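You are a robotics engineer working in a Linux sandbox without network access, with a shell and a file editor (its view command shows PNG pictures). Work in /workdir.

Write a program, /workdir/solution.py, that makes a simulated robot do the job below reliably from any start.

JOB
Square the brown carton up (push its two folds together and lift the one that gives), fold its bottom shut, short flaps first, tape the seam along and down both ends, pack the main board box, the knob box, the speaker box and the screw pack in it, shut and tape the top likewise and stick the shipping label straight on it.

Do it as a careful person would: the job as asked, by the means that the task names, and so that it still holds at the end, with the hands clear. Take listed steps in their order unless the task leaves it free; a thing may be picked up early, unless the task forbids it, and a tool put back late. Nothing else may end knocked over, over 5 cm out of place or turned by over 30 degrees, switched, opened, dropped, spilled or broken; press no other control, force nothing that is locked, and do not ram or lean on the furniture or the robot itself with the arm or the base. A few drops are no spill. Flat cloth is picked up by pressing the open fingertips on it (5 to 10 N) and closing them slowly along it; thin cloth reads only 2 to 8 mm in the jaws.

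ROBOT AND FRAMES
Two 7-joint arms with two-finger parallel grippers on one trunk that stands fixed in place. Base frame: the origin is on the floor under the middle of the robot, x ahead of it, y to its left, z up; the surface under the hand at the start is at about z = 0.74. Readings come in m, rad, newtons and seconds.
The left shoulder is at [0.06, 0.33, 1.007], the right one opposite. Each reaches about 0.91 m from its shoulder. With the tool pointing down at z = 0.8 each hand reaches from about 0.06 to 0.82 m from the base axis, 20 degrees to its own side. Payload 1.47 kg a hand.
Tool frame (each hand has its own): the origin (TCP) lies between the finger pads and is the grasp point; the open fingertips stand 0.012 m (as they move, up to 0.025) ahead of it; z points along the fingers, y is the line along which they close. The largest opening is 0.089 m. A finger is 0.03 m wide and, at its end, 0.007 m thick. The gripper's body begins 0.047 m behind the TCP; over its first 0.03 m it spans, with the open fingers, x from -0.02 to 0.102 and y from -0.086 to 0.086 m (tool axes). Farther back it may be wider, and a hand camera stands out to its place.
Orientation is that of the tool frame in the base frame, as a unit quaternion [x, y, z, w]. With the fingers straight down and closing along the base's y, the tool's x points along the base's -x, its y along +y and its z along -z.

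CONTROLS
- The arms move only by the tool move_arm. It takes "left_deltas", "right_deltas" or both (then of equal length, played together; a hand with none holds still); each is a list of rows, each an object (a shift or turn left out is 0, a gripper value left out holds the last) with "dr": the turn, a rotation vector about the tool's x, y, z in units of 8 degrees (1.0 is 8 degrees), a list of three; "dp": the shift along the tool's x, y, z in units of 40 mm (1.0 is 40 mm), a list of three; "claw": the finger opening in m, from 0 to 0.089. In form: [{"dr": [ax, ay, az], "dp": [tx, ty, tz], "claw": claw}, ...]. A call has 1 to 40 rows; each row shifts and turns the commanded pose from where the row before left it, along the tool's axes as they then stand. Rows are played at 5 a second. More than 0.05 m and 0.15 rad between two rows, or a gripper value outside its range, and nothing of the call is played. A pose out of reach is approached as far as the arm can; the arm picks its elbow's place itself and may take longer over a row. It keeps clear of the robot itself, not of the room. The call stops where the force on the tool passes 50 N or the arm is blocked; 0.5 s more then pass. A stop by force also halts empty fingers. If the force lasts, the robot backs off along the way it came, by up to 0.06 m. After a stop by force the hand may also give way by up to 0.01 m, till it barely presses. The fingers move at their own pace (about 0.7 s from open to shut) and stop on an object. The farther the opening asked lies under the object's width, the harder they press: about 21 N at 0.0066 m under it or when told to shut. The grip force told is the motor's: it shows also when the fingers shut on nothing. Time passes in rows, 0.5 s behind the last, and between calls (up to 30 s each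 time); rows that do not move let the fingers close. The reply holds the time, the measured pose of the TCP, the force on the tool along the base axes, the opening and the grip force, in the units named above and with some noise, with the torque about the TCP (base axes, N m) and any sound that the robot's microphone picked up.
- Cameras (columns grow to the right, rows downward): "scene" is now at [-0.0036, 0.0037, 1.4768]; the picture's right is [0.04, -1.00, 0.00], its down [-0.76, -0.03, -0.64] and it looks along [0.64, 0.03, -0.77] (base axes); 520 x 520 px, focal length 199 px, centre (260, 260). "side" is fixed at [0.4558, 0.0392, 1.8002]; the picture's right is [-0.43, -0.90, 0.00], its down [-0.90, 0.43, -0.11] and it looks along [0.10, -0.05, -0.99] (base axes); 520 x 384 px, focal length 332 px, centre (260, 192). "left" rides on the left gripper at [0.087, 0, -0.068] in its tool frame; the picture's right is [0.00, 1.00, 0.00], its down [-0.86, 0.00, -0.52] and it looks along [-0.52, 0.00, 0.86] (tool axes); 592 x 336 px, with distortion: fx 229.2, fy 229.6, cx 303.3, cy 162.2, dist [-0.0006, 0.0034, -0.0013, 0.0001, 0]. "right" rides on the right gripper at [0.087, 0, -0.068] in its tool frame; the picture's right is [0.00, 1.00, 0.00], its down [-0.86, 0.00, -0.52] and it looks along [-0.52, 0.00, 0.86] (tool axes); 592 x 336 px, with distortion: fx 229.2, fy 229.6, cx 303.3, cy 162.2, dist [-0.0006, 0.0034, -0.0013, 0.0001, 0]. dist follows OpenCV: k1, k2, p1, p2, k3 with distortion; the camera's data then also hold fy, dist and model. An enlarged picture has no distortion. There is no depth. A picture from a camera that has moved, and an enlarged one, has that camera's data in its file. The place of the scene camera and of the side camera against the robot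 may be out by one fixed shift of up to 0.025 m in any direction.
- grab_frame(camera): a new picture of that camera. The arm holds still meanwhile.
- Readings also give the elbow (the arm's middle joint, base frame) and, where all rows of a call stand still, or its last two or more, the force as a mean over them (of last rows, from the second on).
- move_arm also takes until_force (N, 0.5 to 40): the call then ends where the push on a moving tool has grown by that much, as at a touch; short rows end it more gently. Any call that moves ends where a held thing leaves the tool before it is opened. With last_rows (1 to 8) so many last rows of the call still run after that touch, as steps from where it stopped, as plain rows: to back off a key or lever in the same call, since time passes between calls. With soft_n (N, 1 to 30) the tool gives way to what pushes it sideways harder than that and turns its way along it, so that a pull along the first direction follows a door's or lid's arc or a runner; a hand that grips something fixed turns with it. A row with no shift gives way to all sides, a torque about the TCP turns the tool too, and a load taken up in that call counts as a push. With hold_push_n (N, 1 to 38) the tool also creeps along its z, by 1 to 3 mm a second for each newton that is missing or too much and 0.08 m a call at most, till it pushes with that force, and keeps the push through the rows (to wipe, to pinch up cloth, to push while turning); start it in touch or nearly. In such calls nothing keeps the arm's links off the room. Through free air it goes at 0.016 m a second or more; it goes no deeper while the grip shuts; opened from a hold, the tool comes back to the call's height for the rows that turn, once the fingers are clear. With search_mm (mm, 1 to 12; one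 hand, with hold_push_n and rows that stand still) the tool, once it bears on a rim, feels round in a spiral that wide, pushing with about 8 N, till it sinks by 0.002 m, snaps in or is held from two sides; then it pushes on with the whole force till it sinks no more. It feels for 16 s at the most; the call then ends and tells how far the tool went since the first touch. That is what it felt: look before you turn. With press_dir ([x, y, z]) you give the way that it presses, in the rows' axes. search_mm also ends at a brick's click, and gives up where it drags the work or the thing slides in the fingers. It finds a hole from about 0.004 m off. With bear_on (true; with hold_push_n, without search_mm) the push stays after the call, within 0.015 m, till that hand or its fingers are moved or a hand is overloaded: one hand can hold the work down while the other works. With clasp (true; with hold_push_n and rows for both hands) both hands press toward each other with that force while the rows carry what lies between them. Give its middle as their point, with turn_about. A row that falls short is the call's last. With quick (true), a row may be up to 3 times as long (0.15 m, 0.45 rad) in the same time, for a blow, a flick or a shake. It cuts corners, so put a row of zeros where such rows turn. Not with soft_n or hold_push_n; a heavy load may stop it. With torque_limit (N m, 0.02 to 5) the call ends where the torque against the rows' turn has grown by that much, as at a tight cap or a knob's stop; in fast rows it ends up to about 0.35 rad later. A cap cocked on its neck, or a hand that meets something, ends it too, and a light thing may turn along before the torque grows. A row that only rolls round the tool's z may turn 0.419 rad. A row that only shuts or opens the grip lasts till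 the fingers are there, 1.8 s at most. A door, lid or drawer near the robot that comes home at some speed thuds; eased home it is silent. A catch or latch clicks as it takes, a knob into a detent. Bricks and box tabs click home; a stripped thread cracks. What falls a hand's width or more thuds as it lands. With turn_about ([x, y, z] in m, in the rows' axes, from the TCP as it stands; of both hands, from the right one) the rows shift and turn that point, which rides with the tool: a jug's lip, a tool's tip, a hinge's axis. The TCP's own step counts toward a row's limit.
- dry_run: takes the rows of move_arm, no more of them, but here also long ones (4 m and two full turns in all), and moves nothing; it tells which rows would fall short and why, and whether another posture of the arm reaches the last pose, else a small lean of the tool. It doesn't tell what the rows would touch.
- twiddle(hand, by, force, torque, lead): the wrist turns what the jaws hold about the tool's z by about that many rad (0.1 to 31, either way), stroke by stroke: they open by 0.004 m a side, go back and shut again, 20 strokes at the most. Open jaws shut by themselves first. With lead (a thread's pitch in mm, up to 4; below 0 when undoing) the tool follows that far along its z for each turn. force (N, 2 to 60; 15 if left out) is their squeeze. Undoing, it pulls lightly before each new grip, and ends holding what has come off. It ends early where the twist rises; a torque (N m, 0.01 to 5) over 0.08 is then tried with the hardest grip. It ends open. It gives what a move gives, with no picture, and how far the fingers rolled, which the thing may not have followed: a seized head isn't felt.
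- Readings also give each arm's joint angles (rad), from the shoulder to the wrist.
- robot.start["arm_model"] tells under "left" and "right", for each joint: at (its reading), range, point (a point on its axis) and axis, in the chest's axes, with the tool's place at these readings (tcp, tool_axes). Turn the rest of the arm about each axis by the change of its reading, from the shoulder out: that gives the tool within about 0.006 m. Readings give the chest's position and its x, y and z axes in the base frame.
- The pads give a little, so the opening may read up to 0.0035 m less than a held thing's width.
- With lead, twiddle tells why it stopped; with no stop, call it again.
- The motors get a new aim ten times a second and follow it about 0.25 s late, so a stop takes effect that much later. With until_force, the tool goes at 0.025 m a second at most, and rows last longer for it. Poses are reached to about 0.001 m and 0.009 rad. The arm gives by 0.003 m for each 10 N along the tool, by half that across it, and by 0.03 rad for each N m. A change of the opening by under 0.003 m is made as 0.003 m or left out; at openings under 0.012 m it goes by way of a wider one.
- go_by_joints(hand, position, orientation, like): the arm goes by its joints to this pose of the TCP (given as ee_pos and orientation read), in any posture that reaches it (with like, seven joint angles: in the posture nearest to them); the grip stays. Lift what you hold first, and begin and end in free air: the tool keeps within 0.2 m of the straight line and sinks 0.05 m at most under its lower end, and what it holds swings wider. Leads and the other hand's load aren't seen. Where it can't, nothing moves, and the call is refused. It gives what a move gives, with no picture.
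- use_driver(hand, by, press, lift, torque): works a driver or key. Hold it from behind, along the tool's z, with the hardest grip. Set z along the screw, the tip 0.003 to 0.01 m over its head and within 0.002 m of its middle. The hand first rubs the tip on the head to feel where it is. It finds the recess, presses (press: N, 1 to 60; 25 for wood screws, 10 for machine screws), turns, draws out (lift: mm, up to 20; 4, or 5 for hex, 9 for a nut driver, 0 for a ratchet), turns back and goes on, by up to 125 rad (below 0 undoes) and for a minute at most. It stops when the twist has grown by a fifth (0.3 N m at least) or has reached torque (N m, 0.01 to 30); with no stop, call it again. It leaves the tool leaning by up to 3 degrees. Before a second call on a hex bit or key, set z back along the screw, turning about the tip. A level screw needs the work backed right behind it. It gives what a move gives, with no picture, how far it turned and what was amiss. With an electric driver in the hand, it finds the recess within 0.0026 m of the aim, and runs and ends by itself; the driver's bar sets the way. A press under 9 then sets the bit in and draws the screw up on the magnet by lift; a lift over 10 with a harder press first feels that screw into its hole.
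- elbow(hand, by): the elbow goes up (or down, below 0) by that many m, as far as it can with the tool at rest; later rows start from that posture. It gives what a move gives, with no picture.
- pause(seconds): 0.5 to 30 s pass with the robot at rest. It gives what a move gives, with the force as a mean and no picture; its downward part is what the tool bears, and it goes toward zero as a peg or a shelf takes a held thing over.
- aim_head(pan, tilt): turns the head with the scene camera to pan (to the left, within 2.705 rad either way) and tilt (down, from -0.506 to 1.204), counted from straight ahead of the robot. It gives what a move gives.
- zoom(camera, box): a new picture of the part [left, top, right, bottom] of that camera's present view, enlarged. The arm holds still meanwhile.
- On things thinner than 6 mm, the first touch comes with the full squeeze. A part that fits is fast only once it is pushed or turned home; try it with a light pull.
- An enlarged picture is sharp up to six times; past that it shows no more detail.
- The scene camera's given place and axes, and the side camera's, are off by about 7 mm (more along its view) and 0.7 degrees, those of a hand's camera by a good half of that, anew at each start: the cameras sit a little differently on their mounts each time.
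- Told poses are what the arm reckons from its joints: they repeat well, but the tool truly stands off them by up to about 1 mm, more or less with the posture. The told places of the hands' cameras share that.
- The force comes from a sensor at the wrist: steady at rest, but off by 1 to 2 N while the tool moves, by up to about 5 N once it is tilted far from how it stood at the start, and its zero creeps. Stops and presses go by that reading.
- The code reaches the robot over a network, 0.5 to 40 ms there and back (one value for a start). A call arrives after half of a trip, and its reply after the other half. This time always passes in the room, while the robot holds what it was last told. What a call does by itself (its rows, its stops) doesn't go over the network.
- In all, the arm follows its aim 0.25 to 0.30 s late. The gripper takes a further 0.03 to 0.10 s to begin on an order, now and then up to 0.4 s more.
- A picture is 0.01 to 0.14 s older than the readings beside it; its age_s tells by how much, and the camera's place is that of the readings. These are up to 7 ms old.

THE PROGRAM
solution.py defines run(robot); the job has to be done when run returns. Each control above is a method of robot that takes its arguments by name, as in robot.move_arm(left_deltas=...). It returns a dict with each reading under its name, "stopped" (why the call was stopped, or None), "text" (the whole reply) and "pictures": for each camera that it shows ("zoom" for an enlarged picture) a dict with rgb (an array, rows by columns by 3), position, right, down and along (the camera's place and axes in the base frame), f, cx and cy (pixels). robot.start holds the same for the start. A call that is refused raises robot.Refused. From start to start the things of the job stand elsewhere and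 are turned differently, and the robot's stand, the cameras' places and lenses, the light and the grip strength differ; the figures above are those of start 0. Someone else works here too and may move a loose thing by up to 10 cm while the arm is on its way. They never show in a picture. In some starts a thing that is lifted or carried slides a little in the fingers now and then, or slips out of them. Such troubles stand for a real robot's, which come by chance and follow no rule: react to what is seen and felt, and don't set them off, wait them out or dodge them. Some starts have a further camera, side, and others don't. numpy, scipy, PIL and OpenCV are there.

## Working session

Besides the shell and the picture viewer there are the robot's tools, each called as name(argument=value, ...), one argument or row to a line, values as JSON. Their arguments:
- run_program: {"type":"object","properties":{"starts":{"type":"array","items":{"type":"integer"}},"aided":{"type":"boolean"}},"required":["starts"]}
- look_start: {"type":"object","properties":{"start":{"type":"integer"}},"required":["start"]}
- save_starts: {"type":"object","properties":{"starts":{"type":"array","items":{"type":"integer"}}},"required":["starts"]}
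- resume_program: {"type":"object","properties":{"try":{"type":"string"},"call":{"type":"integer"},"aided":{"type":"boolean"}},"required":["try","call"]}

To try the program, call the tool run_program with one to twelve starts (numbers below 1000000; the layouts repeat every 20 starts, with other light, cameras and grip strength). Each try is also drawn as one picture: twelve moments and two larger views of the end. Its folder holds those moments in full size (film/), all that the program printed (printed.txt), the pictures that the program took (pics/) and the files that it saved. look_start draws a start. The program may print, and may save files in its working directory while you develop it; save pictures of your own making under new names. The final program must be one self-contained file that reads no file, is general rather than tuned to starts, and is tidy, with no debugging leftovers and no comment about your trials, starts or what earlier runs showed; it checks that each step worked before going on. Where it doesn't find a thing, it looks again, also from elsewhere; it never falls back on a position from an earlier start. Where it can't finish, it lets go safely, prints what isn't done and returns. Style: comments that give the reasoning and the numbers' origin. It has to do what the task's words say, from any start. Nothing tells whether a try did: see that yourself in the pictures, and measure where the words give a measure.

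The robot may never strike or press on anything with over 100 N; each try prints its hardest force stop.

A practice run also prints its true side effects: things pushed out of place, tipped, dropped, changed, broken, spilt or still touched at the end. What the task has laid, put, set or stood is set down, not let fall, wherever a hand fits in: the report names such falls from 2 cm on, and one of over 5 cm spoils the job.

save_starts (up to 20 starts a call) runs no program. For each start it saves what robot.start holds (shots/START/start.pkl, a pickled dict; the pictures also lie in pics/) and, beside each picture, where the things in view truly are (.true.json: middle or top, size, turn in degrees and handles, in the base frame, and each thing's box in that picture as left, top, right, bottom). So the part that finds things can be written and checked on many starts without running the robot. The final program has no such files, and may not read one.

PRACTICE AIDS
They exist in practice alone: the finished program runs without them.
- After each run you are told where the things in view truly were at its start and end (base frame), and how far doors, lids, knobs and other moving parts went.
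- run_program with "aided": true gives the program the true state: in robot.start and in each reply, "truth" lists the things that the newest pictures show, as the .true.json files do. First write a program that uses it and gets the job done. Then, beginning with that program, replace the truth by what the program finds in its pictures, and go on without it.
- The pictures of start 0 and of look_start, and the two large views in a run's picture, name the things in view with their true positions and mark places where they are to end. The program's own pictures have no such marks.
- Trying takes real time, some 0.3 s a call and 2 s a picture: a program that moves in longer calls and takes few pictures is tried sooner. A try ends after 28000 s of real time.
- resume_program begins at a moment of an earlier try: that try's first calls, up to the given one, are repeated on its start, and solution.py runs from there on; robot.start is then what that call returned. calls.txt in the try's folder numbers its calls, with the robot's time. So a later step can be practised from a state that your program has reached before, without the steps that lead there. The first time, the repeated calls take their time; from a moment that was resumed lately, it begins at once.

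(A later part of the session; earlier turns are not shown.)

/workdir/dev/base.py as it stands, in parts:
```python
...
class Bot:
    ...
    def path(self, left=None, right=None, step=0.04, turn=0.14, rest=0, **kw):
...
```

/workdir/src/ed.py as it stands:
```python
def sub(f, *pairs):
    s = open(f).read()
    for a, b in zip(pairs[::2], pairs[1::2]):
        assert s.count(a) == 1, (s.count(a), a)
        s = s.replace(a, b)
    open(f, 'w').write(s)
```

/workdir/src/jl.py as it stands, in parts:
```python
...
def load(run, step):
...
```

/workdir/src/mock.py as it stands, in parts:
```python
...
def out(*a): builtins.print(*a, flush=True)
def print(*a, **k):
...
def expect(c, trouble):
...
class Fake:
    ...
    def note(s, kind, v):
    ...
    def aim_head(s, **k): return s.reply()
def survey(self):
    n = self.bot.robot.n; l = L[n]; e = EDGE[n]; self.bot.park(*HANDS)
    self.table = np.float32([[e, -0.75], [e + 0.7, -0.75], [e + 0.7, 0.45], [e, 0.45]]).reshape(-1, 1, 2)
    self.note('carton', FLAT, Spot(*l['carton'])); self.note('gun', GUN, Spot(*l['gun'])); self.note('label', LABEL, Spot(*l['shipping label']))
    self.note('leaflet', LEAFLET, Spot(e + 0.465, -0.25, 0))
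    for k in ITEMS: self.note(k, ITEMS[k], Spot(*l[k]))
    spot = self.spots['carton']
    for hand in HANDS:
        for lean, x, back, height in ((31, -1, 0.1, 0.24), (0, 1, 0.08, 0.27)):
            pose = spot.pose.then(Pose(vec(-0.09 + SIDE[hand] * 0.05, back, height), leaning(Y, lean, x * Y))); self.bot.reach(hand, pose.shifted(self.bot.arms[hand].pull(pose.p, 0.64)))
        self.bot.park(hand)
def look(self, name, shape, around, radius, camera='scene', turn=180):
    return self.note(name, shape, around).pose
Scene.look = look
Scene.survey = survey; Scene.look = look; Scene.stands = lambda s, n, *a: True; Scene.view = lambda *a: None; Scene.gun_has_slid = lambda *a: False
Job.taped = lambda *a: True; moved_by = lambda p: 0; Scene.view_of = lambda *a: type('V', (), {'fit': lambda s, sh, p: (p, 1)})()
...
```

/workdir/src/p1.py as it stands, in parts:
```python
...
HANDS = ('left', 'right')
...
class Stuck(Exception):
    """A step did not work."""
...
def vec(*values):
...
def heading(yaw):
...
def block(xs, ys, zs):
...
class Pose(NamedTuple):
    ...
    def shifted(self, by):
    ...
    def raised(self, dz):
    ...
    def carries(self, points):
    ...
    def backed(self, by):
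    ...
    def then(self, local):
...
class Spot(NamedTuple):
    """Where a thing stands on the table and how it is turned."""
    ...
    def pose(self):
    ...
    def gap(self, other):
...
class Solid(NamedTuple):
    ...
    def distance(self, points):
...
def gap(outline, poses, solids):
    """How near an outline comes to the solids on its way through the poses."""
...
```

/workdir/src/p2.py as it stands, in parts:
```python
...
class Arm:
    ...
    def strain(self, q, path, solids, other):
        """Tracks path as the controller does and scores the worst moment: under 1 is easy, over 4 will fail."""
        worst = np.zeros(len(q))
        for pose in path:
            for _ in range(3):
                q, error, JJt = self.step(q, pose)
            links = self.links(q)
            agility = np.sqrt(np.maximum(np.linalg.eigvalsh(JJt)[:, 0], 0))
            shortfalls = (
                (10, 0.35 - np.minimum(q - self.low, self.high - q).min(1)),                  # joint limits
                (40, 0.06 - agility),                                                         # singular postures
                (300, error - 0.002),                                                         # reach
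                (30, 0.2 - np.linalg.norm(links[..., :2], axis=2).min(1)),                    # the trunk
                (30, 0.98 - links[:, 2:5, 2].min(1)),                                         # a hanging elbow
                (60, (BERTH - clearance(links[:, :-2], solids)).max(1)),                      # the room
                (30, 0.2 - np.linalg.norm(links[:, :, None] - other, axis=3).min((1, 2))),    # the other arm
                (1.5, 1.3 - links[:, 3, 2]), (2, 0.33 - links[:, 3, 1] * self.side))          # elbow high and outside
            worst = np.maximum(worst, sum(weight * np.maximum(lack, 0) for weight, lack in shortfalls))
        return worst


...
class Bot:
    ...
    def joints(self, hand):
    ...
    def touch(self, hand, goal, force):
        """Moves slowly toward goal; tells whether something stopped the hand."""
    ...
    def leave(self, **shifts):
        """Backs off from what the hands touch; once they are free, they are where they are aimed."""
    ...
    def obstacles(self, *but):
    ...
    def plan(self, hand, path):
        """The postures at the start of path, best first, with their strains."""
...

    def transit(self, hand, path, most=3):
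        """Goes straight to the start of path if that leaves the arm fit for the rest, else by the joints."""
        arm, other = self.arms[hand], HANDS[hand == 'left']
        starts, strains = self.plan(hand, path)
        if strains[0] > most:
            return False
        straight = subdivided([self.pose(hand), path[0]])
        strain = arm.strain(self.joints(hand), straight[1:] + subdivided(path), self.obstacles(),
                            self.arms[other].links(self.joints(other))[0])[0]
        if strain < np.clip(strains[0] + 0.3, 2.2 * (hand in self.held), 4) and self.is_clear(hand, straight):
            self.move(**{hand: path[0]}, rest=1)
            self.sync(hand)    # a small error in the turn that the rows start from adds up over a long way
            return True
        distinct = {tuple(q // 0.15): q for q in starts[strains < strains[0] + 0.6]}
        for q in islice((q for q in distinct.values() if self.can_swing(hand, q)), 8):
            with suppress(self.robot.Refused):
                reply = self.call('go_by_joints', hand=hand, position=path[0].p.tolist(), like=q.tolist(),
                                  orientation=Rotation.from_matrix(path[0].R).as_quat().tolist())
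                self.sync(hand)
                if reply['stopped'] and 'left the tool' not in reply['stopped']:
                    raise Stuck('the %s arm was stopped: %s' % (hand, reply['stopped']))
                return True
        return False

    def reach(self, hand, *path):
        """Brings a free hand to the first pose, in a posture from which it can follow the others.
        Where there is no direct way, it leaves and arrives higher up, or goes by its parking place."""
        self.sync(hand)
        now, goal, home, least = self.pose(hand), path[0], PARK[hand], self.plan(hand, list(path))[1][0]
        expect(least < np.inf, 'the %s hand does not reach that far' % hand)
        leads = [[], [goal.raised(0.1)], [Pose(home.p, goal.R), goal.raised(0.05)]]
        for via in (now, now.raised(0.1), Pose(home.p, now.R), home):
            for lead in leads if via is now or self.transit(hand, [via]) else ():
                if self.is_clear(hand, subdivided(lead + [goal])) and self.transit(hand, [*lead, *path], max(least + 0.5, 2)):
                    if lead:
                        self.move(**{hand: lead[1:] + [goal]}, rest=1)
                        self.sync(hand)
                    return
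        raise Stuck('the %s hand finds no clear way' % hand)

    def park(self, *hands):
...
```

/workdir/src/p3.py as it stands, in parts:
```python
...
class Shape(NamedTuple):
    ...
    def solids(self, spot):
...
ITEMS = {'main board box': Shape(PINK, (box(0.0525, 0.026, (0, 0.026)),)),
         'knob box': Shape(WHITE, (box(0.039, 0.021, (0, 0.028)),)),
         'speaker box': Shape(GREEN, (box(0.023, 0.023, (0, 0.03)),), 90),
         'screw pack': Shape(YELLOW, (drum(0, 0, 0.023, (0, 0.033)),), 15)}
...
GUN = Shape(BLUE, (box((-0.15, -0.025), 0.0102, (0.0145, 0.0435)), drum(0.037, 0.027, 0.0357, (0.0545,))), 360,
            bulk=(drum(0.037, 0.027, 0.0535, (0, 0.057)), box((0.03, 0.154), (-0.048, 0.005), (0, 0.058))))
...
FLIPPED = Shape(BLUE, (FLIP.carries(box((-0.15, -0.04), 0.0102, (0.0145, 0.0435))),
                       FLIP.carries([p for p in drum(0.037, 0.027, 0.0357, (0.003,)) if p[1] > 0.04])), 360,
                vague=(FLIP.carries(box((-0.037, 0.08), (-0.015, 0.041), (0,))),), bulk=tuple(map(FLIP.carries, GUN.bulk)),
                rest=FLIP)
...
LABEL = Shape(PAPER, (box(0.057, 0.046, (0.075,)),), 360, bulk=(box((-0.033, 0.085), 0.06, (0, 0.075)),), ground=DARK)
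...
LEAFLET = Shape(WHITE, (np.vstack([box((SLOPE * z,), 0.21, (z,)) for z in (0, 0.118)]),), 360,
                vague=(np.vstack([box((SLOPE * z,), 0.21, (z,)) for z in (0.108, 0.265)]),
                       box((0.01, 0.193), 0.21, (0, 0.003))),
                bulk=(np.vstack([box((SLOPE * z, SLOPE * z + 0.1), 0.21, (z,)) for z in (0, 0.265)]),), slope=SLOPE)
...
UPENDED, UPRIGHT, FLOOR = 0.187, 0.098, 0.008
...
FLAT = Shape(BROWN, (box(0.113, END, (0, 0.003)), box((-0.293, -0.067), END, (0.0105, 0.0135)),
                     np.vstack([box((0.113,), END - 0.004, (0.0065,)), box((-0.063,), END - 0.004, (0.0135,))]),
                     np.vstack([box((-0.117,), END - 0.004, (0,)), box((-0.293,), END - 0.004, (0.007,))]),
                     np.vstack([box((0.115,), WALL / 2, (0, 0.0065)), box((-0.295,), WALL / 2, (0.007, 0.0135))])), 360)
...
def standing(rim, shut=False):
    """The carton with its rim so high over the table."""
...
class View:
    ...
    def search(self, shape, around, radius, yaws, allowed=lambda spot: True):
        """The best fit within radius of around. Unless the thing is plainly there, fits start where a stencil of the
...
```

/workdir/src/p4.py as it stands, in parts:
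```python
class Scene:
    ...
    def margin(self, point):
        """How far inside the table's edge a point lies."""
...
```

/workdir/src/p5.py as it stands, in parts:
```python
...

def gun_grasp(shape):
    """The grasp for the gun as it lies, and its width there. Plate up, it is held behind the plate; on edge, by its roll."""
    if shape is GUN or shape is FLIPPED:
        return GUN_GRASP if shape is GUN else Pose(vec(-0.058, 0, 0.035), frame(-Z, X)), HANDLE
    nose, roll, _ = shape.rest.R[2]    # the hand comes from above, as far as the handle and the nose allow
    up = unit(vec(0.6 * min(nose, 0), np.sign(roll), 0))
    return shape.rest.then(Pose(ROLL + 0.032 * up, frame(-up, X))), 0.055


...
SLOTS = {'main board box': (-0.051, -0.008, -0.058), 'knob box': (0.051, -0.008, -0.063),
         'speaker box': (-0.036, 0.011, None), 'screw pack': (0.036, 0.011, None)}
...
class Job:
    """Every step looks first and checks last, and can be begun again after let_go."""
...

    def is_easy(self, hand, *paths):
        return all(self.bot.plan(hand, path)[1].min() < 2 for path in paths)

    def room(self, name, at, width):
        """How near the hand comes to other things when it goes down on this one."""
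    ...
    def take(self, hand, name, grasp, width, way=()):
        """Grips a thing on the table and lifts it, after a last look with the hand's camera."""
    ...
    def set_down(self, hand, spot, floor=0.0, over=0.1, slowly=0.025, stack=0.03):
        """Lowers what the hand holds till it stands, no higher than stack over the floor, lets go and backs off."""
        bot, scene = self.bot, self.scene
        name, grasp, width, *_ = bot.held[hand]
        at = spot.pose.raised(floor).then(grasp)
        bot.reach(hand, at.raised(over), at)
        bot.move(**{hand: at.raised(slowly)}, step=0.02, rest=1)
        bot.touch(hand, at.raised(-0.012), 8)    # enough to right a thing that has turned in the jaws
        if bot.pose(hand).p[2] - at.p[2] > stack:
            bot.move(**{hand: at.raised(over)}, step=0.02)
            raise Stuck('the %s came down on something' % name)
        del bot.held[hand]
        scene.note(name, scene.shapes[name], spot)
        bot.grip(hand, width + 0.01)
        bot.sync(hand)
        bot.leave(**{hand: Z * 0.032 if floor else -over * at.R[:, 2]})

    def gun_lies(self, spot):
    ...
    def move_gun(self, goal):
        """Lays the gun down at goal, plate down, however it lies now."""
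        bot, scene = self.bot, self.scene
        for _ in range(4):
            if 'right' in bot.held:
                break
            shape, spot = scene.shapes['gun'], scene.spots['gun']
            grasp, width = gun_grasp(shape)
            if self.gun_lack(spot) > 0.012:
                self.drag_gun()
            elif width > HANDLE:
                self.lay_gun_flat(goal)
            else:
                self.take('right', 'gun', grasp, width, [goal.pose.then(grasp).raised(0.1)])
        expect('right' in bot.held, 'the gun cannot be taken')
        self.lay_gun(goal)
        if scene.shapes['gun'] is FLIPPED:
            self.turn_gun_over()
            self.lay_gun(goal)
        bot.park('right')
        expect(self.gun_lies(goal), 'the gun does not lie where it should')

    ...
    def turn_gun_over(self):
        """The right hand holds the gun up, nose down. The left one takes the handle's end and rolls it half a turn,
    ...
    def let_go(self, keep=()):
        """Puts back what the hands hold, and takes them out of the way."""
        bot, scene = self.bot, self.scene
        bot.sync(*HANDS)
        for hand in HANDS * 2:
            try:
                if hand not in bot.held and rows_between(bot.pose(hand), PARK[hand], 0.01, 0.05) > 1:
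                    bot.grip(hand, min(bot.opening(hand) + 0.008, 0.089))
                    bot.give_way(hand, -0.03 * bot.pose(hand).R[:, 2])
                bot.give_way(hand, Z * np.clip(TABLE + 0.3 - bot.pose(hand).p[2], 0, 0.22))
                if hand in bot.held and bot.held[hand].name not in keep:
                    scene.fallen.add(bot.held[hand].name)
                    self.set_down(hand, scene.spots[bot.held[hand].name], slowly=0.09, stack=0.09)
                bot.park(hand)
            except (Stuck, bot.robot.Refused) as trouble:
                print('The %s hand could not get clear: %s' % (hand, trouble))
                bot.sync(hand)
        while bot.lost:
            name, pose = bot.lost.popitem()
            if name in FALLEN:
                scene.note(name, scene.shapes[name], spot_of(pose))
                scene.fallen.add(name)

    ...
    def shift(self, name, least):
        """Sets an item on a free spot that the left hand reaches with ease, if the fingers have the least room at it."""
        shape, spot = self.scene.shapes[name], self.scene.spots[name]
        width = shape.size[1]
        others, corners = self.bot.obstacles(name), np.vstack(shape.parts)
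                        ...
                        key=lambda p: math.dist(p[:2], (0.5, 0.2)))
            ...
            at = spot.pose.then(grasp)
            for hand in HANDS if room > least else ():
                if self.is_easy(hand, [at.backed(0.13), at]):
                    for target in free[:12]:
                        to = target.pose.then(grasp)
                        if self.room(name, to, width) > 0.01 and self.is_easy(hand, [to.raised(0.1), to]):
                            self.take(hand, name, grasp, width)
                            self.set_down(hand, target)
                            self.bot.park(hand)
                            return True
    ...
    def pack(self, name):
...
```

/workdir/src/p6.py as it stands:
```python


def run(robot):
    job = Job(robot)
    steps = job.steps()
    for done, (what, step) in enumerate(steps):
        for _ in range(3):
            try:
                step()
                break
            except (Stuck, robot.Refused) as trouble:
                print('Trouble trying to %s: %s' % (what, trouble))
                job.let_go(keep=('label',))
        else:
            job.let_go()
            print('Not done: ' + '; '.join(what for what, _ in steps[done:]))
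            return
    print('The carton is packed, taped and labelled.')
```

```bash
cd /workdir/src; python3 - <<'E'
import ed
ed.sub('p5.py', """        bot.touch(hand, at.raised(-0.012), 8)    # enough to right a thing that has turned in the jaws
        if bot.pose(hand).p[2] - at.p[2] > stack:
""", """        bot.touch(hand, at.raised(-0.012), 8)    # enough to right a thing that has turned in the jaws
        high = bot.pose(hand).p[2] - at.p[2]
        if name == 'gun' and high > 0.03:    # a hanging nose jams on the table unless the hand draws back
            at = at.shifted(-heading(spot.yaw) * high / 2)
            if not bot.touch(hand, at.raised(high / 2), 12):
                bot.touch(hand, at.raised(-0.012), 8)
        if bot.pose(hand).p[2] - at.p[2] > stack:
""",
"""        bot.leave(**{hand: Z * 0.032 if floor else -over * at.R[:, 2]})
""", """        bot.leave(**{hand: Z * 0.032 if floor else -0.1 * at.R[:, 2]})
""",
"""        self.lay_gun(goal)
        if scene.shapes['gun'] is FLIPPED:
            self.turn_gun_over()
            self.lay_gun(goal)
""", """        self.set_down('right', goal, over=DROOP, slowly=DROOP)
        if scene.shapes['gun'] is FLIPPED:
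            self.turn_gun_over()
            self.set_down('right', goal, over=DROOP, slowly=DROOP)
""",
"""                    scene.fallen.add(bot.held[hand].name)
                    self.set_down(hand, scene.spots[bot.held[hand].name], slowly=0.09, stack=0.09)
""", """                    name = bot.held[hand].name
                    over = DROOP if name == 'gun' else 0.1
                    scene.fallen.add(name)
                    self.set_down(hand, scene.spots[name], over=over, slowly=over, stack=0.09)
""",
"""def gun_grasp(shape):""", """DROOP = 0.2    # a gun that has slid to its handle's end hangs so far down, so from there it is lowered by feel


def gun_grasp(shape):""",
"""            for hand in HANDS if room > least else ():
                if self.is_easy(hand, [at.backed(0.13), at]):
                    for target in free[:12]:
                        to = target.pose.then(grasp)
                        if self.room(name, to, width) > 0.01 and self.is_easy(hand, [to.raised(0.1), to]):
                            self.take(hand, name, grasp, width)
""", """            for hand in HANDS if room > least else ():
                if self.is_easy(hand, [at.backed(0.13), at]):
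                    for target in free[:12]:
                        to = target.pose.then(grasp)
                        way = [at.raised(0.1), to.raised(0.1), to]
                        if self.room(name, to, width) > 0.01 and self.is_easy(hand, [at.backed(0.13), at] + way):
                            self.take(hand, name, grasp, width, way)
""")
E
sed -n 112,160p mock.py | cut -c1-200
```

```text
def squeeze(self, across):
    if sys._getframe(1).f_code.co_name != 'push_folds': return 0
    return 14 if 'zero' in sys._getframe(1).f_locals else 0
Job.squeeze = squeeze
_init = Job.__init__
def init(self, robot): _init(self, robot); robot.job = self
Job.__init__ = init
_plan = Bot.plan
_reach = Bot.reach
def reach(self, hand, *path):
    try: _reach(self, hand, *path)
    except Stuck as e: raise Stuck(str(e) + ' @' + where())
    other = HANDS[hand == 'left']
    st = self.arms[hand].strain(self.joints(hand), subdivided(list(path)), self.obstacles(), self.arms[other].links(self.joints(other))[0])[0]
    if st > 2.5: self.robot.note('strain ' + hand, -st)
Bot.reach = reach
_aside = Job.shift
def aside(self, name, least):
    a = self.scene.spots[name]; r = _aside(self, name, least); out('   aside', name, least, r, np.round(a, 2), '->', np.round(self.scene.spots[name], 2)); return r
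Job.shift = aside
if '-f' in sys.argv:
    def steps(self):
        def flip():
            self.scene.note('carton', standing(UPENDED), self.along); self.gun_home = self.scene.spots['gun']
            for k in ITEMS:
                if self.hinders(ITEMS[k], self.scene.spots[k]): self.bot.solids.pop(k, None)
            g = self.gun_home
            self.scene.note('gun', FLIPPED, Spot(g.x - 0.03, g.y - 0.03, g.yaw + 30)); self.put_gun(g)
        return [('look', self.look_round), ('flip', flip)]
    Job.steps = steps
if '-t' in sys.argv:
    def steps(self):
        def prep(height):
            self.height = height; self.scene.note('carton', standing(height), self.along)
            for k in ITEMS: self.bot.solids.pop(k, None)
        return [('look', self.look_round)] + [s for h in (UPENDED, UPRIGHT) for s in (('prep', lambda h=h: prep(h)), ('tape', self.tape), ('put', lambda: self.put_gun(self.gun_home)))]
    Job.steps = steps
if '-l' in sys.argv:
    def steps(self):
        def prep():
            self.height = UPRIGHT; self.scene.note('carton', standing(UPRIGHT, True), self.along)
            for k in ITEMS: self.bot.solids.pop(k, None)
        return [('look', self.look_round), ('prep', prep), ('peel', self.peel_label), ('lay', self.lay_label), ('rub', self.rub_label)]
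    Job.steps = steps
for n in [int(a) for a in sys.argv[1:] if a[0] != '-']:
    t0 = time.time(); r = Fake(n); r.n = n; out('== layout', n)
    try: run(r)
    except Exception: out(traceback.format_exc()[-900:])
    for (k, _), (v, w) in r.notes.items(): out('   %s %.3f %s' % (k, v, w))
```

```bash
cd /workdir/src; python3 - <<'E'
import ed
ed.sub('p2.py', '''    def transit(self, hand, path, most=3):
        """Goes straight to the start of path if that leaves the arm fit for the rest, else by the joints."""''',
'''    def transit(self, hand, path, most=3, slack=0.3):
        """Goes straight to the start of path if that leaves the arm nearly as fit for the rest as it can be,
        else by the joints."""''',
"np.clip(strains[0] + 0.3, 2.2 * (hand in self.held), 4)", "np.clip(strains[0] + slack, 2.2 * (hand in self.held), 4)",
"""        raise Stuck('the %s hand finds no clear way' % hand)
""", """        expect(self.transit(hand, list(path), 4, slack=4), 'the %s hand finds no clear way' % hand)
""")
ed.sub('p6.py', "range(3)", "range(5)")
ed.sub('mock.py', "    for k in ITEMS: self.note(k, ITEMS[k], Spot(*l[k]))\n", """    for k in ITEMS: self.note(k, ITEMS[k], Spot(*l[k]))
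    if '-r' in sys.argv:
        rng = np.random.default_rng(self.bot.robot.seed)
        for k in list(rng.permutation(list(ITEMS)))[:2]:
            k = str(k)
            for _ in range(200):
                s = Spot(*(vec(*l[k][:2]) + heading(rng.uniform(0, 360))[:2] * rng.uniform(0.05, 0.1)), l[k][2] + rng.uniform(-40, 40))
                dense = np.vstack([ITEMS[k].corners * (a, b, 1) for a in (0, .5, 1) for b in (0, 1)])
                if self.margin(s) > 0.05 and gap(dense, [s.pose], self.bot.obstacles(k)) > 0.012: self.note(k, ITEMS[k], s); break
""", "r = Fake(n); r.n = n;", "r = Fake(n % 20); r.n = n % 20; r.seed = n;",
"if '-t' in sys.argv:", """if '-r' in sys.argv:
    def steps(self):
        def prep():
            self.height = UPRIGHT; self.scene.note('carton', standing(UPRIGHT), self.across)
        return [('look', self.look_round), ('room', self.make_room), ('prep', prep)] + [('pack ' + k, lambda k=k: self.pack(k)) for k in SLOTS]
    Job.steps = steps
if '-t' in sys.argv:""")
E
(OMP_NUM_THREADS=1 python3 mock.py -r 0 20 40 1 2 3 4 5 6 7 8 9 > /tmp/ma.txt 2>&1 &) ; OMP_NUM_THREADS=1 timeout 570 python3 mock.py -r 10 11 31 12 13 14 34 15 16 17 18 19 > /tmp/mb.txt 2>&1; cat /tmp/ma.txt /tmp/mb.txt | grep -v "hand-hand\|The carton is" | cut -c1-160
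```

```text
== layout 0
   aside screw pack 0.003 True [ 0.81 -0.06 62.  ] -> [0.48 0.12 0.  ]
   sim 241 s, 106 calls, 9 jumps, 0 spins, cpu 62
== layout 20
   aside screw pack 0.003 True [ 0.81 -0.06 62.  ] -> [ 0.48  0.18 90.  ]
   sim 243 s, 106 calls, 9 jumps, 0 spins, cpu 54
== layout 40
   aside main board box 0.003 True [  0.6    0.05 -21.93] -> [0.5 0.3 0. ]
   aside screw pack 0.003 True [ 0.81 -0.06 62.  ] -> [0.48 0.12 0.  ]
   sim 265 s, 119 calls, 9 jumps, 0 spins, cpu 81
== layout 1
   sim 214 s, 93 calls, 7 jumps, 0 spins, cpu 28
== layout 2
   aside main board box 0.003 True [  0.47   0.06 110.  ] -> [0.5  0.12 0.  ]
   aside screw pack 0.003 True [  0.63   0.02 183.01] -> [0.46 0.24 0.  ]
   sim 276 s, 119 calls, 12 jumps, 0 spins, cpu 80
== layout 3
   sim 253 s, 107 calls, 10 jumps, 0 spins, cpu 46
== layout 4
   sim 218 s, 93 calls, 9 jumps, 0 spins, cpu 30
== layout 5
   sim 249 s, 107 calls, 9 jumps, 0 spins, cpu 39
== layout 6
   aside knob box 0.003 True [  0.41  -0.02 266.  ] -> [0.5 0.2 0. ]
   aside main board box 0.003 True [ 0.51  0.06 14.  ] -> [0.5  0.12 0.  ]
   sim 297 s, 135 calls, 6 jumps, 0 spins, cpu 61
== layout 7
   aside speaker box 0.003 True [  0.6    0.12 277.28] -> [0.5 0.2 0. ]
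   sim 275 s, 122 calls, 6 jumps, 0 spins, cpu 41
== layout 8
   aside speaker box 0.003 True [  0.54   0.24 -17.  ] -> [0.5 0.2 0. ]
   sim 279 s, 122 calls, 9 jumps, 0 spins, cpu 39
== layout 9
== layout 10
   aside main board box 0.003 True [  0.42   0.09 107.  ] -> [0.5  0.12 0.  ]
   sim 245 s, 107 calls, 11 jumps, 0 spins, cpu 52
== layout 11
   aside main board box 0.003 True [ 0.4   0.02 87.  ] -> [ 0.46  0.28 90.  ]
   aside screw pack 0.003 True [  0.66  -0.14 195.83] -> [0.46 0.16 0.  ]
   sim 275 s, 119 calls, 10 jumps, 0 spins, cpu 65
== layout 31
   aside main board box 0.003 True [  0.45   0.01 124.62] -> [ 0.56  0.26 90.  ]
   aside screw pack 0.003 True [  0.7   -0.11 224.  ] -> [0.46 0.1  0.  ]
   sim 274 s, 119 calls, 10 jumps, 0 spins, cpu 69
== layout 12
   aside main board box 0.003 True [  0.4    0.04 -15.  ] -> [ 0.44  0.26 90.  ]
   sim 276 s, 122 calls, 10 jumps, 0 spins, cpu 36
== layout 13
   Trouble trying to room: the left hand finds no clear way @make_room:426/move_aside:438/shift:462/take:199 @make_room:426/move_aside:438/shift:462/take:199
   Trouble trying to room: the left hand finds no clear way @make_room:426/move_aside:438/shift:462/take:199 @make_room:426/move_aside:438/shift:462/take:199
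   Trouble trying to room: the left hand finds no clear way @make_room:426/move_aside:438/shift:462/take:199 @make_room:426/move_aside:438/shift:462/take:199
   Trouble trying to room: the left hand finds no clear way @make_room:426/move_aside:438/shift:462/take:199 @make_room:426/move_aside:438/shift:462/take:199
   Trouble trying to room: the left hand finds no clear way @make_room:426/move_aside:438/shift:462/take:199 @make_room:426/move_aside:438/shift:462/take:199
   Not done: room; prep; pack main board box; pack knob box; pack speaker box; pack screw pack
   sim 69 s, 48 calls, 7 jumps, 0 spins, cpu 149
== layout 14
   aside main board box 0.003 True [  0.5    0.06 210.31] -> [0.52 0.12 0.  ]
   aside screw pack 0.003 True [  0.56  -0.01 -20.29] -> [0.48 0.24 0.  ]
   aside knob box 0.003 False [  0.79   0.14 234.  ] -> [  0.79   0.14 234.  ]
   aside knob box -0.004 True [  0.79   0.14 234.  ] -> [ 0.5   0.12 90.  ]
   sim 333 s, 148 calls, 10 jumps, 0 spins, cpu 113
== layout 34
   aside screw pack 0.003 True [ 0.54 -0.04 -7.09] -> [0.48 0.16 0.  ]
   aside knob box 0.003 False [  0.84   0.19 268.02] -> [  0.84   0.19 268.02]
   aside knob box -0.004 False [  0.84   0.19 268.02] -> [  0.84   0.19 268.02]
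   Trouble trying to pack knob box: the knob box cannot be taken @pack:861/move_aside:441
   aside knob box 0.003 False [  0.84   0.19 268.02] -> [  0.84   0.19 268.02]
   aside knob box -0.004 False [  0.84   0.19 268.02] -> [  0.84   0.19 268.02]
   Trouble trying to pack knob box: the knob box cannot be taken @pack:861/move_aside:441
```

```bash
cd /workdir/runs; python3 - <<'E'
import re, glob, math
for f in sorted(glob.glob('0[4-6]*/log.txt')):
    last = {}; L = open(f).read().split('\n')
    for i, l in enumerate(L):
        m = re.match(r'\s+look (\d+) (main board box|knob box|speaker box|screw pack|gun|label|carton) (scene|left|right) \[\s*([-\d.]+)\s+([-\d.]+)\s+([-\d.]+)', l)
        t = re.search(r'TROUBLE call (\d+) the (.*?) (is not where|has been moved)', l)
        if t: last['T'] = (t.group(2), last.get(t.group(2)), t.group(1))
        if m:
            p = tuple(map(float, m.groups()[3:]))
            if 'T' in last and last['T'][0] == m.group(2):
                n, a, c = last.pop('T')
                if a: print(f[:-8], c, n, a, '->', p, 'd=%.3f' % math.dist(a[:2], p[:2]))
            last[m.group(2)] = p
E
cat /tmp/ma.txt | tail -3
```

```text
045_start1 327 knob box (0.498, 0.247, 41.163) -> (0.512, 0.346, 44.039) d=0.100
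045_start13 66 screw pack (0.33, 0.084, 25.817) -> (0.419, 0.117, 38.505) d=0.095
048_start0 286 main board box (0.538, 0.086, -8.27) -> (0.482, 0.061, -7.013) d=0.061
048_start15 45 main board box (0.304, 0.107, 0.593) -> (0.388, 0.089, 0.695) d=0.086
054_start9 236 gun (0.435, -0.521, 129.81) -> (0.589, -0.522, 18.49) d=0.154
054_start9 249 gun (0.589, -0.522, 18.49) -> (0.589, -0.522, 18.504) d=0.000
061_start21 485 label (0.726, 0.139, 27.888) -> (0.726, 0.141, 28.057) d=0.002
061_start21 500 label (0.727, 0.14, 27.774) -> (0.726, 0.141, 28.09) d=0.001
061_start26 347 speaker box (0.657, 0.17, 11.504) -> (0.712, 0.164, 7.708) d=0.055
061_start31 515 label (0.588, 0.091, 30.423) -> (0.589, 0.092, 30.629) d=0.001
061_start31 530 label (0.587, 0.092, 30.438) -> (0.589, 0.092, 30.556) d=0.002
061_start36 395 carton (0.492, -0.169, 178.363) -> (0.489, -0.14, 191.724) d=0.029
061_start36 404 carton (0.492, -0.116, 180.863) -> (0.492, -0.116, 180.889) d=0.000
061_start7 328 speaker box (0.458, 0.261, 1.235) -> (0.486, 0.195, 1.19) d=0.072
065_start41 250 main board box (0.502, 0.111, -80.263) -> (0.474, 0.063, -80.09) d=0.056
065_start51 344 speaker box (0.377, 0.184, 8.696) -> (0.447, 0.171, 10.182) d=0.071
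065_start54 333 knob box (0.786, 0.143, 53.503) -> (0.476, 0.057, -0.62) d=0.322
065_start56 368 screw pack (0.545, 0.046, 7.513) -> (0.455, 0.062, 0.613) d=0.091
   The carton is packed, taped and labelled.
   sim 279 s, 122 calls, 9 jumps, 0 spins, cpu 39
== layout 9
```

```bash
cd /workdir/src; pkill -f mock.py; python3 - <<'E'
import pickle, numpy as np, re
L = pickle.load(open('layouts.pkl', 'rb')) if __import__('os').path.exists('layouts.pkl') else None
src = open('mock.py').read(); print(re.findall(r'(?m)^(?:L|EDGE).*', src))
EDGE = [.43,.43,.38,.26,.42,.32,.38,.43,.32,.32,.32,.33,.32,.2,.43,.22,.31,.37,.37,.32]
if L is None: L = pickle.load(open('../layouts.pkl', 'rb'))
for n in range(20):
    l = L[n]; print('%2d e=%.2f' % (n, EDGE[n]), ' '.join('%s(%.2f %5.2f %4.0f)' % (k[:2], *l[k]) for k in ('carton', 'gun', 'shipping label', 'main board box', 'knob box', 'speaker box', 'screw pack')))
E
```

```text
["L = pickle.load(open('layouts.pkl', 'rb'))", 'EDGE = [.43, .43, .38, .26, .42, .32, .38, .43, .32, .32, .32, .33, .32, .2, .43, .22, .31, .37, .37, .32]']
 0 e=0.43 ca(0.54 -0.14  100) gu(0.69 -0.53   31) sh(0.74  0.20   -4) ma(0.54  0.08   -9) kn(0.49  0.21  244) sp(0.64  0.26  -51) sc(0.81 -0.06   62)
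 1 e=0.43 ca(0.57 -0.12   90) gu(0.69 -0.53    9) sh(0.72  0.14   28) ma(0.51  0.11   99) kn(0.50  0.25  221) sp(0.59  0.06  -30) sc(0.59  0.27  -63)
 2 e=0.38 ca(0.47 -0.15   99) gu(0.59 -0.58   16) sh(0.69  0.14    0) ma(0.47  0.06  110) kn(0.55  0.21   31) sp(0.70  0.27  -33) sc(0.61  0.07  175)
 3 e=0.26 ca(0.51 -0.07   94) gu(0.51 -0.50   24) sh(0.61  0.18  -23) ma(0.41  0.15  -75) kn(0.34  0.28  164) sp(0.47  0.27  163) sc(0.40  0.36  216)
 4 e=0.42 ca(0.61 -0.10   90) gu(0.64 -0.54   10) sh(0.73  0.14    0) ma(0.48  0.11  224) kn(0.52  0.23   15) sp(0.61  0.13  148) sc(0.63  0.28  156)
 5 e=0.32 ca(0.51 -0.09   92) gu(0.52 -0.51    6) sh(0.61  0.13    4) ma(0.46  0.12    7) kn(0.39  0.24  -87) sp(0.59  0.25  -18) sc(0.45  0.29   96)
 6 e=0.38 ca(0.57 -0.20   90) gu(0.59 -0.65   11) sh(0.69  0.04    0) ma(0.56  0.01  -25) kn(0.41 -0.02  266) sp(0.65  0.17  101) sc(0.58  0.17  199)
 7 e=0.43 ca(0.62 -0.14   94) gu(0.65 -0.59  -13) sh(0.70  0.09   -2) ma(0.51  0.04  -82) kn(0.53  0.18  -23) sp(0.62  0.04  267) sc(0.65  0.24   61)
 8 e=0.32 ca(0.53 -0.09   83) gu(0.64 -0.52   11) sh(0.67  0.20   18) ma(0.44  0.13   97) kn(0.43  0.34  188) sp(0.54  0.24  -17) sc(0.52  0.37   56)
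 9 e=0.32 ca(0.46 -0.16  106) gu(0.59 -0.53   19) sh(0.64  0.07  -25) ma(0.41  0.07  -72) kn(0.40  0.21  134) sp(0.51  0.12  100) sc(0.62  0.22  224)
10 e=0.32 ca(0.44 -0.12   92) gu(0.60 -0.62  -12) sh(0.68  0.13    6) ma(0.42  0.09  107) kn(0.45  0.23  116) sp(0.58  0.30  187) sc(0.57  0.14  -29)
11 e=0.33 ca(0.47 -0.18   99) gu(0.63 -0.60   16) sh(0.59  0.09   31) ma(0.40  0.02   87) kn(0.48  0.16   89) sp(0.38  0.18  -82) sc(0.70 -0.11  224)
12 e=0.32 ca(0.46 -0.19  103) gu(0.60 -0.59    3) sh(0.62  0.06   -3) ma(0.40  0.04  -15) kn(0.62  0.23  176) sp(0.51  0.14   31) sc(0.42  0.14  -25)
13 e=0.20 ca(0.36 -0.08   87) gu(0.48 -0.55   21) sh(0.51  0.14    2) ma(0.42  0.32  -71) kn(0.30  0.31  117) sp(0.42  0.11  136) sc(0.33  0.08   96)
14 e=0.43 ca(0.54 -0.22   96) gu(0.68 -0.64   17) sh(0.75 -0.01  -20) ma(0.59  0.08  193) kn(0.79  0.14  234) sp(0.55  0.20  134) sc(0.64 -0.03  -40)
15 e=0.22 ca(0.34 -0.07   90) gu(0.47 -0.55    5) sh(0.59  0.11   25) ma(0.30  0.11    1) kn(0.31  0.23   26) sp(0.51  0.26  225) sc(0.44  0.15  -30)
16 e=0.31 ca(0.57 -0.18  100) gu(0.63 -0.64   24) sh(0.69  0.07  -10) ma(0.43  0.05   45) kn(0.46  0.23  235) sp(0.54  0.13  180) sc(0.54  0.04   91)
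17 e=0.37 ca(0.57 -0.20   90) gu(0.59 -0.65   11) sh(0.69  0.04    0) ma(0.49 -0.04  169) kn(0.45  0.16   47) sp(0.68  0.16  106) sc(0.61  0.18   83)
18 e=0.37 ca(0.57 -0.20   90) gu(0.59 -0.64   10) sh(0.69  0.04    0) ma(0.52 -0.02  243) kn(0.47  0.10    3) sp(0.46  0.16  252) sc(0.54  0.17  214)
19 e=0.32 ca(0.50  0.00  113) gu(0.57 -0.41   -0) sh(0.69  0.15    1) ma(0.68  0.33   50) kn(0.38  0.34   54) sp(0.49  0.34  143) sc(0.43  0.22  -16)
```

```bash
cd /workdir/src; grep -n "is_easy" p5.py | cut -c1-170; python3 - <<'E'
import ed
ed.sub('p5.py', """    def is_easy(self, hand, *paths):
        return all(self.bot.plan(hand, path)[1].min() < 2 for path in paths)
""", """    def is_easy(self, hand, path, most=2):
        return self.bot.plan(hand, path)[1].min() < most
""", "self.is_easy(hand, [at.backed(0.13), at] + way):\n                            self.take(hand, name, grasp, width, way)", "self.is_easy(hand, [at.backed(0.13), at] + way, 3):\n                            self.take(hand, name, grasp, width, way)")
s = open('mock.py').read()
s = s.replace("def survey(self):\n    n = self.bot.robot.n; l = L[n]; e = EDGE[n];", '''def generate(seed):
    rng = np.random.default_rng(seed); U = rng.uniform
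    def dense(c):
        lo, hi = c.min(0), c.max(0); return block(np.linspace(lo[0], hi[0], 12), np.linspace(lo[1], hi[1], 12), (0.005,))
    while True:
        dx, dy = U(-0.17, 0.06), U(0, 0.15); e = .37 + dx; l = {}; solids = LEAFLET.solids(Spot(e + 0.465, -0.25, 0)); ok = True
        for k, sh, (x, y, a), (jx, jy, ja), g in (('carton', FLAT, (.54, -.2, 95), (.05, .04, 14), .01), ('gun', GUN, (.61, -.65, 10), (.05, .05, 22), .03), ('shipping label', LABEL, (.69, .04, 0), (.05, .05, 31), .03),
                *[(k, ITEMS[k], p, (.09, .08, 180), .018) for k, p in zip(ITEMS, ((.5, .02, 0), (.48, .13, 0), (.58, .12, 0), (.57, .13, 0)))]):
            for i in range(40):
                s = Spot(x + dx + U(-jx, jx), y + dy + U(-jy, jy), a + U(-ja, ja))
                if k in ITEMS and (i > 8 or U() < 0.04): s = Spot(U(e, .82), U(-.15, .38), s.yaw)
                pts = s.pose.carries(dense(sh.corners))
                if pts[:, 0].min() > e + (0.0 if k == 'carton' else 0.015) - 0.03 * (k == 'carton') and (k == 'gun' or math.hypot(s.x, s.y) < .81) and min(q.distance(pts).min() for q in solids) > g: break
            else: ok = False; break
            l[k] = tuple(s); solids += sh.solids(s)
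        if ok: return l, e
def survey(self):
    n = self.bot.robot.n; l = L[n]; e = EDGE[n]
    if '-g' in sys.argv: l, e = generate(self.bot.robot.seed); out('   e=%.2f' % e, ' '.join('%s(%.2f %.2f %.0f)' % (k[:2], *v) for k, v in l.items()))
   ''')
s = s.replace("if self.margin(s) > 0.05 and gap", "if self.margin(s) > 0.05 and math.hypot(s.x, s.y) < .83 and gap").replace("list(rng.permutation(list(ITEMS)))[:2]", "list(rng.permutation(list(ITEMS)))[:1]")
s = s.replace("""if '-r' in sys.argv:
    def steps(self):
        def prep():
            self.height = UPRIGHT; self.scene.note('carton', standing(UPRIGHT), self.across)
        return [('look', self.look_round), ('room', self.make_room), ('prep', prep)] + [('pack ' + k, lambda k=k: self.pack(k)) for k in SLOTS]
    Job.steps = steps
""", """if '-p' in sys.argv:
    def steps(self):
        def prep():
            self.height = UPRIGHT; self.scene.note('carton', standing(UPRIGHT), self.across)
        return [('look', self.look_round), ('room', self.make_room), ('prep', prep)] + [('pack ' + k, lambda k=k: self.pack(k)) for k in SLOTS]
    Job.steps = steps
""")
s = s.replace("exec(", "exec(", 1)
open('mock.py', 'w').write(s)
E
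sed -n 1,12p mock.py | cut -c1-220; grep -n "def note" -A4 mock.py | cut -c1-200;  grep -n "def watch" -A22 mock.py | cut -c1-220
```

```text
188:    def is_easy(self, hand, *paths):
304:                    and self.is_easy('right', way)):
328:                if gap(hand, way, others) > 0.005 and self.is_easy('right', way):
457:                if self.is_easy(hand, [at.backed(0.13), at]):
461:                        if self.room(name, to, width) > 0.01 and self.is_easy(hand, [at.backed(0.13), at] + way):
845:                if (spread[:2] < INSIDE - 0.004).all() and self.is_easy('left', [at.backed(0.13), at] + way):
# dry run of the job with a kinematic robot and a scene that always confirms the program's expectation
import sys, pickle, time, traceback, builtins
for f in 'p1 p2 p3 p4 p5 p6'.split(): exec(compile(open(f + '.py').read(), f + '.py', 'exec'))
np.set_printoptions(precision=3, suppress=True, linewidth=200)
L = pickle.load(open('layouts.pkl', 'rb'))
EDGE = [.43, .43, .38, .26, .42, .32, .38, .43, .32, .32, .32, .33, .32, .2, .43, .22, .31, .37, .37, .32]
VERBOSE = '-v' in sys.argv
def out(*a): builtins.print(*a, flush=True)
def print(*a, **k):
    if a and str(a[0]).startswith(('Trouble', 'The ', 'Not done')): out('  ', *a)
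def where():
    fr = [f for f in traceback.extract_stack() if f.filename == 'p5.py']
35:    def note(s, kind, v):
36-        k = (kind, where().split(':')[0] if not VERBOSE else where())
37-        if k not in s.notes or v < s.notes[k][0]: s.notes[k] = (v, where())
38-    def watch(s):
39-        links = {h: s.arms[h].links(s.q[h])[0] for h in HANDS}
38:    def watch(s):
39-        links = {h: s.arms[h].links(s.q[h])[0] for h in HANDS}
40-        g = np.linalg.norm(links['left'][:, None] - links['right'], axis=2).min()
41-        if g < 0.135: s.note('arm-arm', g)
42-        b = s.job.bot
43-        for h in HANDS:
44-            a = s.arms[h]; m = np.minimum(s.q[h] - a.low, a.high - s.q[h]).min()
45-            if m < 0.08: s.note('limit ' + h, m)
46-            pts = s.fk(h).carries(hand_outline(s.w[h]))
47-            for name, sol in b.solids.items():
48-                if name == 'carton': continue
49-                d = min(x.distance(pts).min() for x in sol)
50-                if d < 0.004 and not any(w in where() for w in ('take', 'set_down')) and not (name == 'label' and 'peel' in where()): s.note('hand %s %s' % (h, name), d)
51-                if h in b.held and b.held[h].name != name:
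52-                    d = min(x.distance(s.fk(h).then(b.held[h].grasp.inverse()).carries(b.held[h].corners)).min() for x in sol)
53-                    if d < 0.004: s.note('load %s %s' % (h, name), d)
54-            for name, sol in b.solids.items():
55-                d = clearance(links[h][:-2], sol).min()
56-                if d < 0.06 and not (name == "carton" and d > 0.025): s.note('links %s %s' % (h, name), d)
57-            if pts[:, 2].min() < TABLE - 0.001 and 'set_down' not in where() and 'square' not in where(): s.note('table ' + h, pts[:, 2].min() - TABLE)
58-        d = np.linalg.norm(s.fk('left').carries(b.outline('left'))[:, None] - s.fk('right').carries(b.outline('right')), axis=2).min()
59-        if d < 0.02: s.note('hand-hand', d)
60-    def move_arm(s, until_force=None, hold_push_n=None, bear_on=None, press_dir=None, **D):
```

```bash
cd /workdir/src; sed -i "s/^for f in 'p1 p2 p3 p4 p5 p6'.split(): exec(compile(open(f + '.py').read(), f + '.py', 'exec'))/for f in 'p1 p2 p3 p4 p5 p6'.split(): exec(compile(open(f + '.py').read().replace('for _ in range(5):\\\\n            try', 'for _ in range(2):\\\\n            try'), f + '.py', 'exec'))/" mock.py; sed -n 3p mock.py; export OMP_NUM_THREADS=1; (python3 mock.py -g -r -p $(seq 100 119) > /tmp/ma.txt 2>&1 &) ; (python3 mock.py -g -r -p $(seq 120 139) > /tmp/mb.txt 2>&1 &); sleep 570; cat /tmp/ma.txt /tmp/mb.txt | grep -c "^== "
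```

```text
for f in 'p1 p2 p3 p4 p5 p6'.split(): exec(compile(open(f + '.py').read().replace('for _ in range(5):\n            try', 'for _ in range(2):\n            try'), f + '.py', 'exec'))
27
```

```bash
sleep 575; cat /tmp/ma.txt /tmp/mb.txt | grep -c "^== "
```

```text
40
```

```bash
cat > /workdir/src/mf.py <<'E'
import sys, re
n = bad = 0
for f in sys.argv[1:]:
    for b in open(f).read().split('== layout ')[1:]:
        n += 1; L = b.strip().split('\n')
        odd = [l for l in L[1:] if not re.search(r'hand-hand|The carton is|aside .* 0.003 True|^   sim |e=0|strain right -[23]\.\d+ tape', l)]
        if odd:
            bad += 'Not done' in b; seen = []
            for l in odd:
                l = re.sub(r' @\S+$', '', l)[:150]
                if l not in seen and 'Not done' not in l: seen.append(l)
            print('==', L[0], 'FAILED' * ('Not done' in b), L[1].strip() if 'Not done' in b else ''); print('\n'.join(seen))
print(n, 'layouts', bad, 'failed')
E
sleep 300; python3 /workdir/src/mf.py /tmp/ma.txt /tmp/mb.txt
```

```text
== 104 FAILED e=0.39 ca(0.53 -0.13 92) gu(0.60 -0.55 4) sh(0.69 0.17 4) ma(0.53 0.09 71) kn(0.59 0.23 -112) sp(0.65 0.30 -35) sc(0.44 0.12 -84)
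   aside knob box 0.003 False [   0.59    0.23 -111.51] -> [   0.59    0.23 -111.51]
   aside knob box -0.004 False [   0.59    0.23 -111.51] -> [   0.59    0.23 -111.51]
   Trouble trying to pack knob box: the knob box cannot be taken
== 110  
   Trouble trying to room: a move ended early: left hand out of reach
== 111  
   aside knob box 0.003 False [ 0.42  0.27 22.28] -> [ 0.42  0.27 22.28]
== 113  
   links left carton 0.024 pack:870/set_down:231
== 116  
   Trouble trying to pack main board box: a move ended early: left hand out of reach
== 123  
   links left carton 0.024 pack:870/set_down:231
== 126  
   aside main board box 0.003 False [ 0.37  0.16 75.06] -> [ 0.37  0.16 75.06]
   aside main board box -0.004 True [ 0.37  0.16 75.06] -> [  0.36   0.2  270.  ]
   strain left -2.780 pack:861/move_aside:441/shift:462/take:199
   links left carton 0.024 pack:870/set_down:231
== 127 FAILED e=0.21 ca(0.36 -0.14 90) gu(0.46 -0.57 24) sh(0.50 0.12 -4) ma(0.32 0.11 -148) kn(0.45 0.33 149) sp(0.38 0.20 20) sc(0.47 0.23 -169)
   Trouble trying to look: the left hand finds no clear way @look_round:177
== 132 FAILED e=0.23 ca(0.43 -0.05 104) gu(0.48 -0.53 29) sh(0.58 0.19 -6) ma(0.44 0.19 -21) kn(0.35 0.29 -1) sp(0.51 0.32 83) sc(0.37 0.13 -136)
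   Trouble trying to room: the left hand finds no clear way @make_room:426/move_aside:438/shift:462/take:199
== 138  
   links left carton 0.024 pack:870/set_down:231
== 139 FAILED e=0.30 ca(0.42 -0.09 87) gu(0.57 -0.54 -8) sh(0.66 0.09 -2) ma(0.45 0.18 17) kn(0.38 0.30 113) sp(0.46 0.27 -164) sc(0.56 0.22 -120)
   Trouble trying to pack knob box: the left hand finds no clear way @pack:867/take:199
40 layouts 4 failed
```

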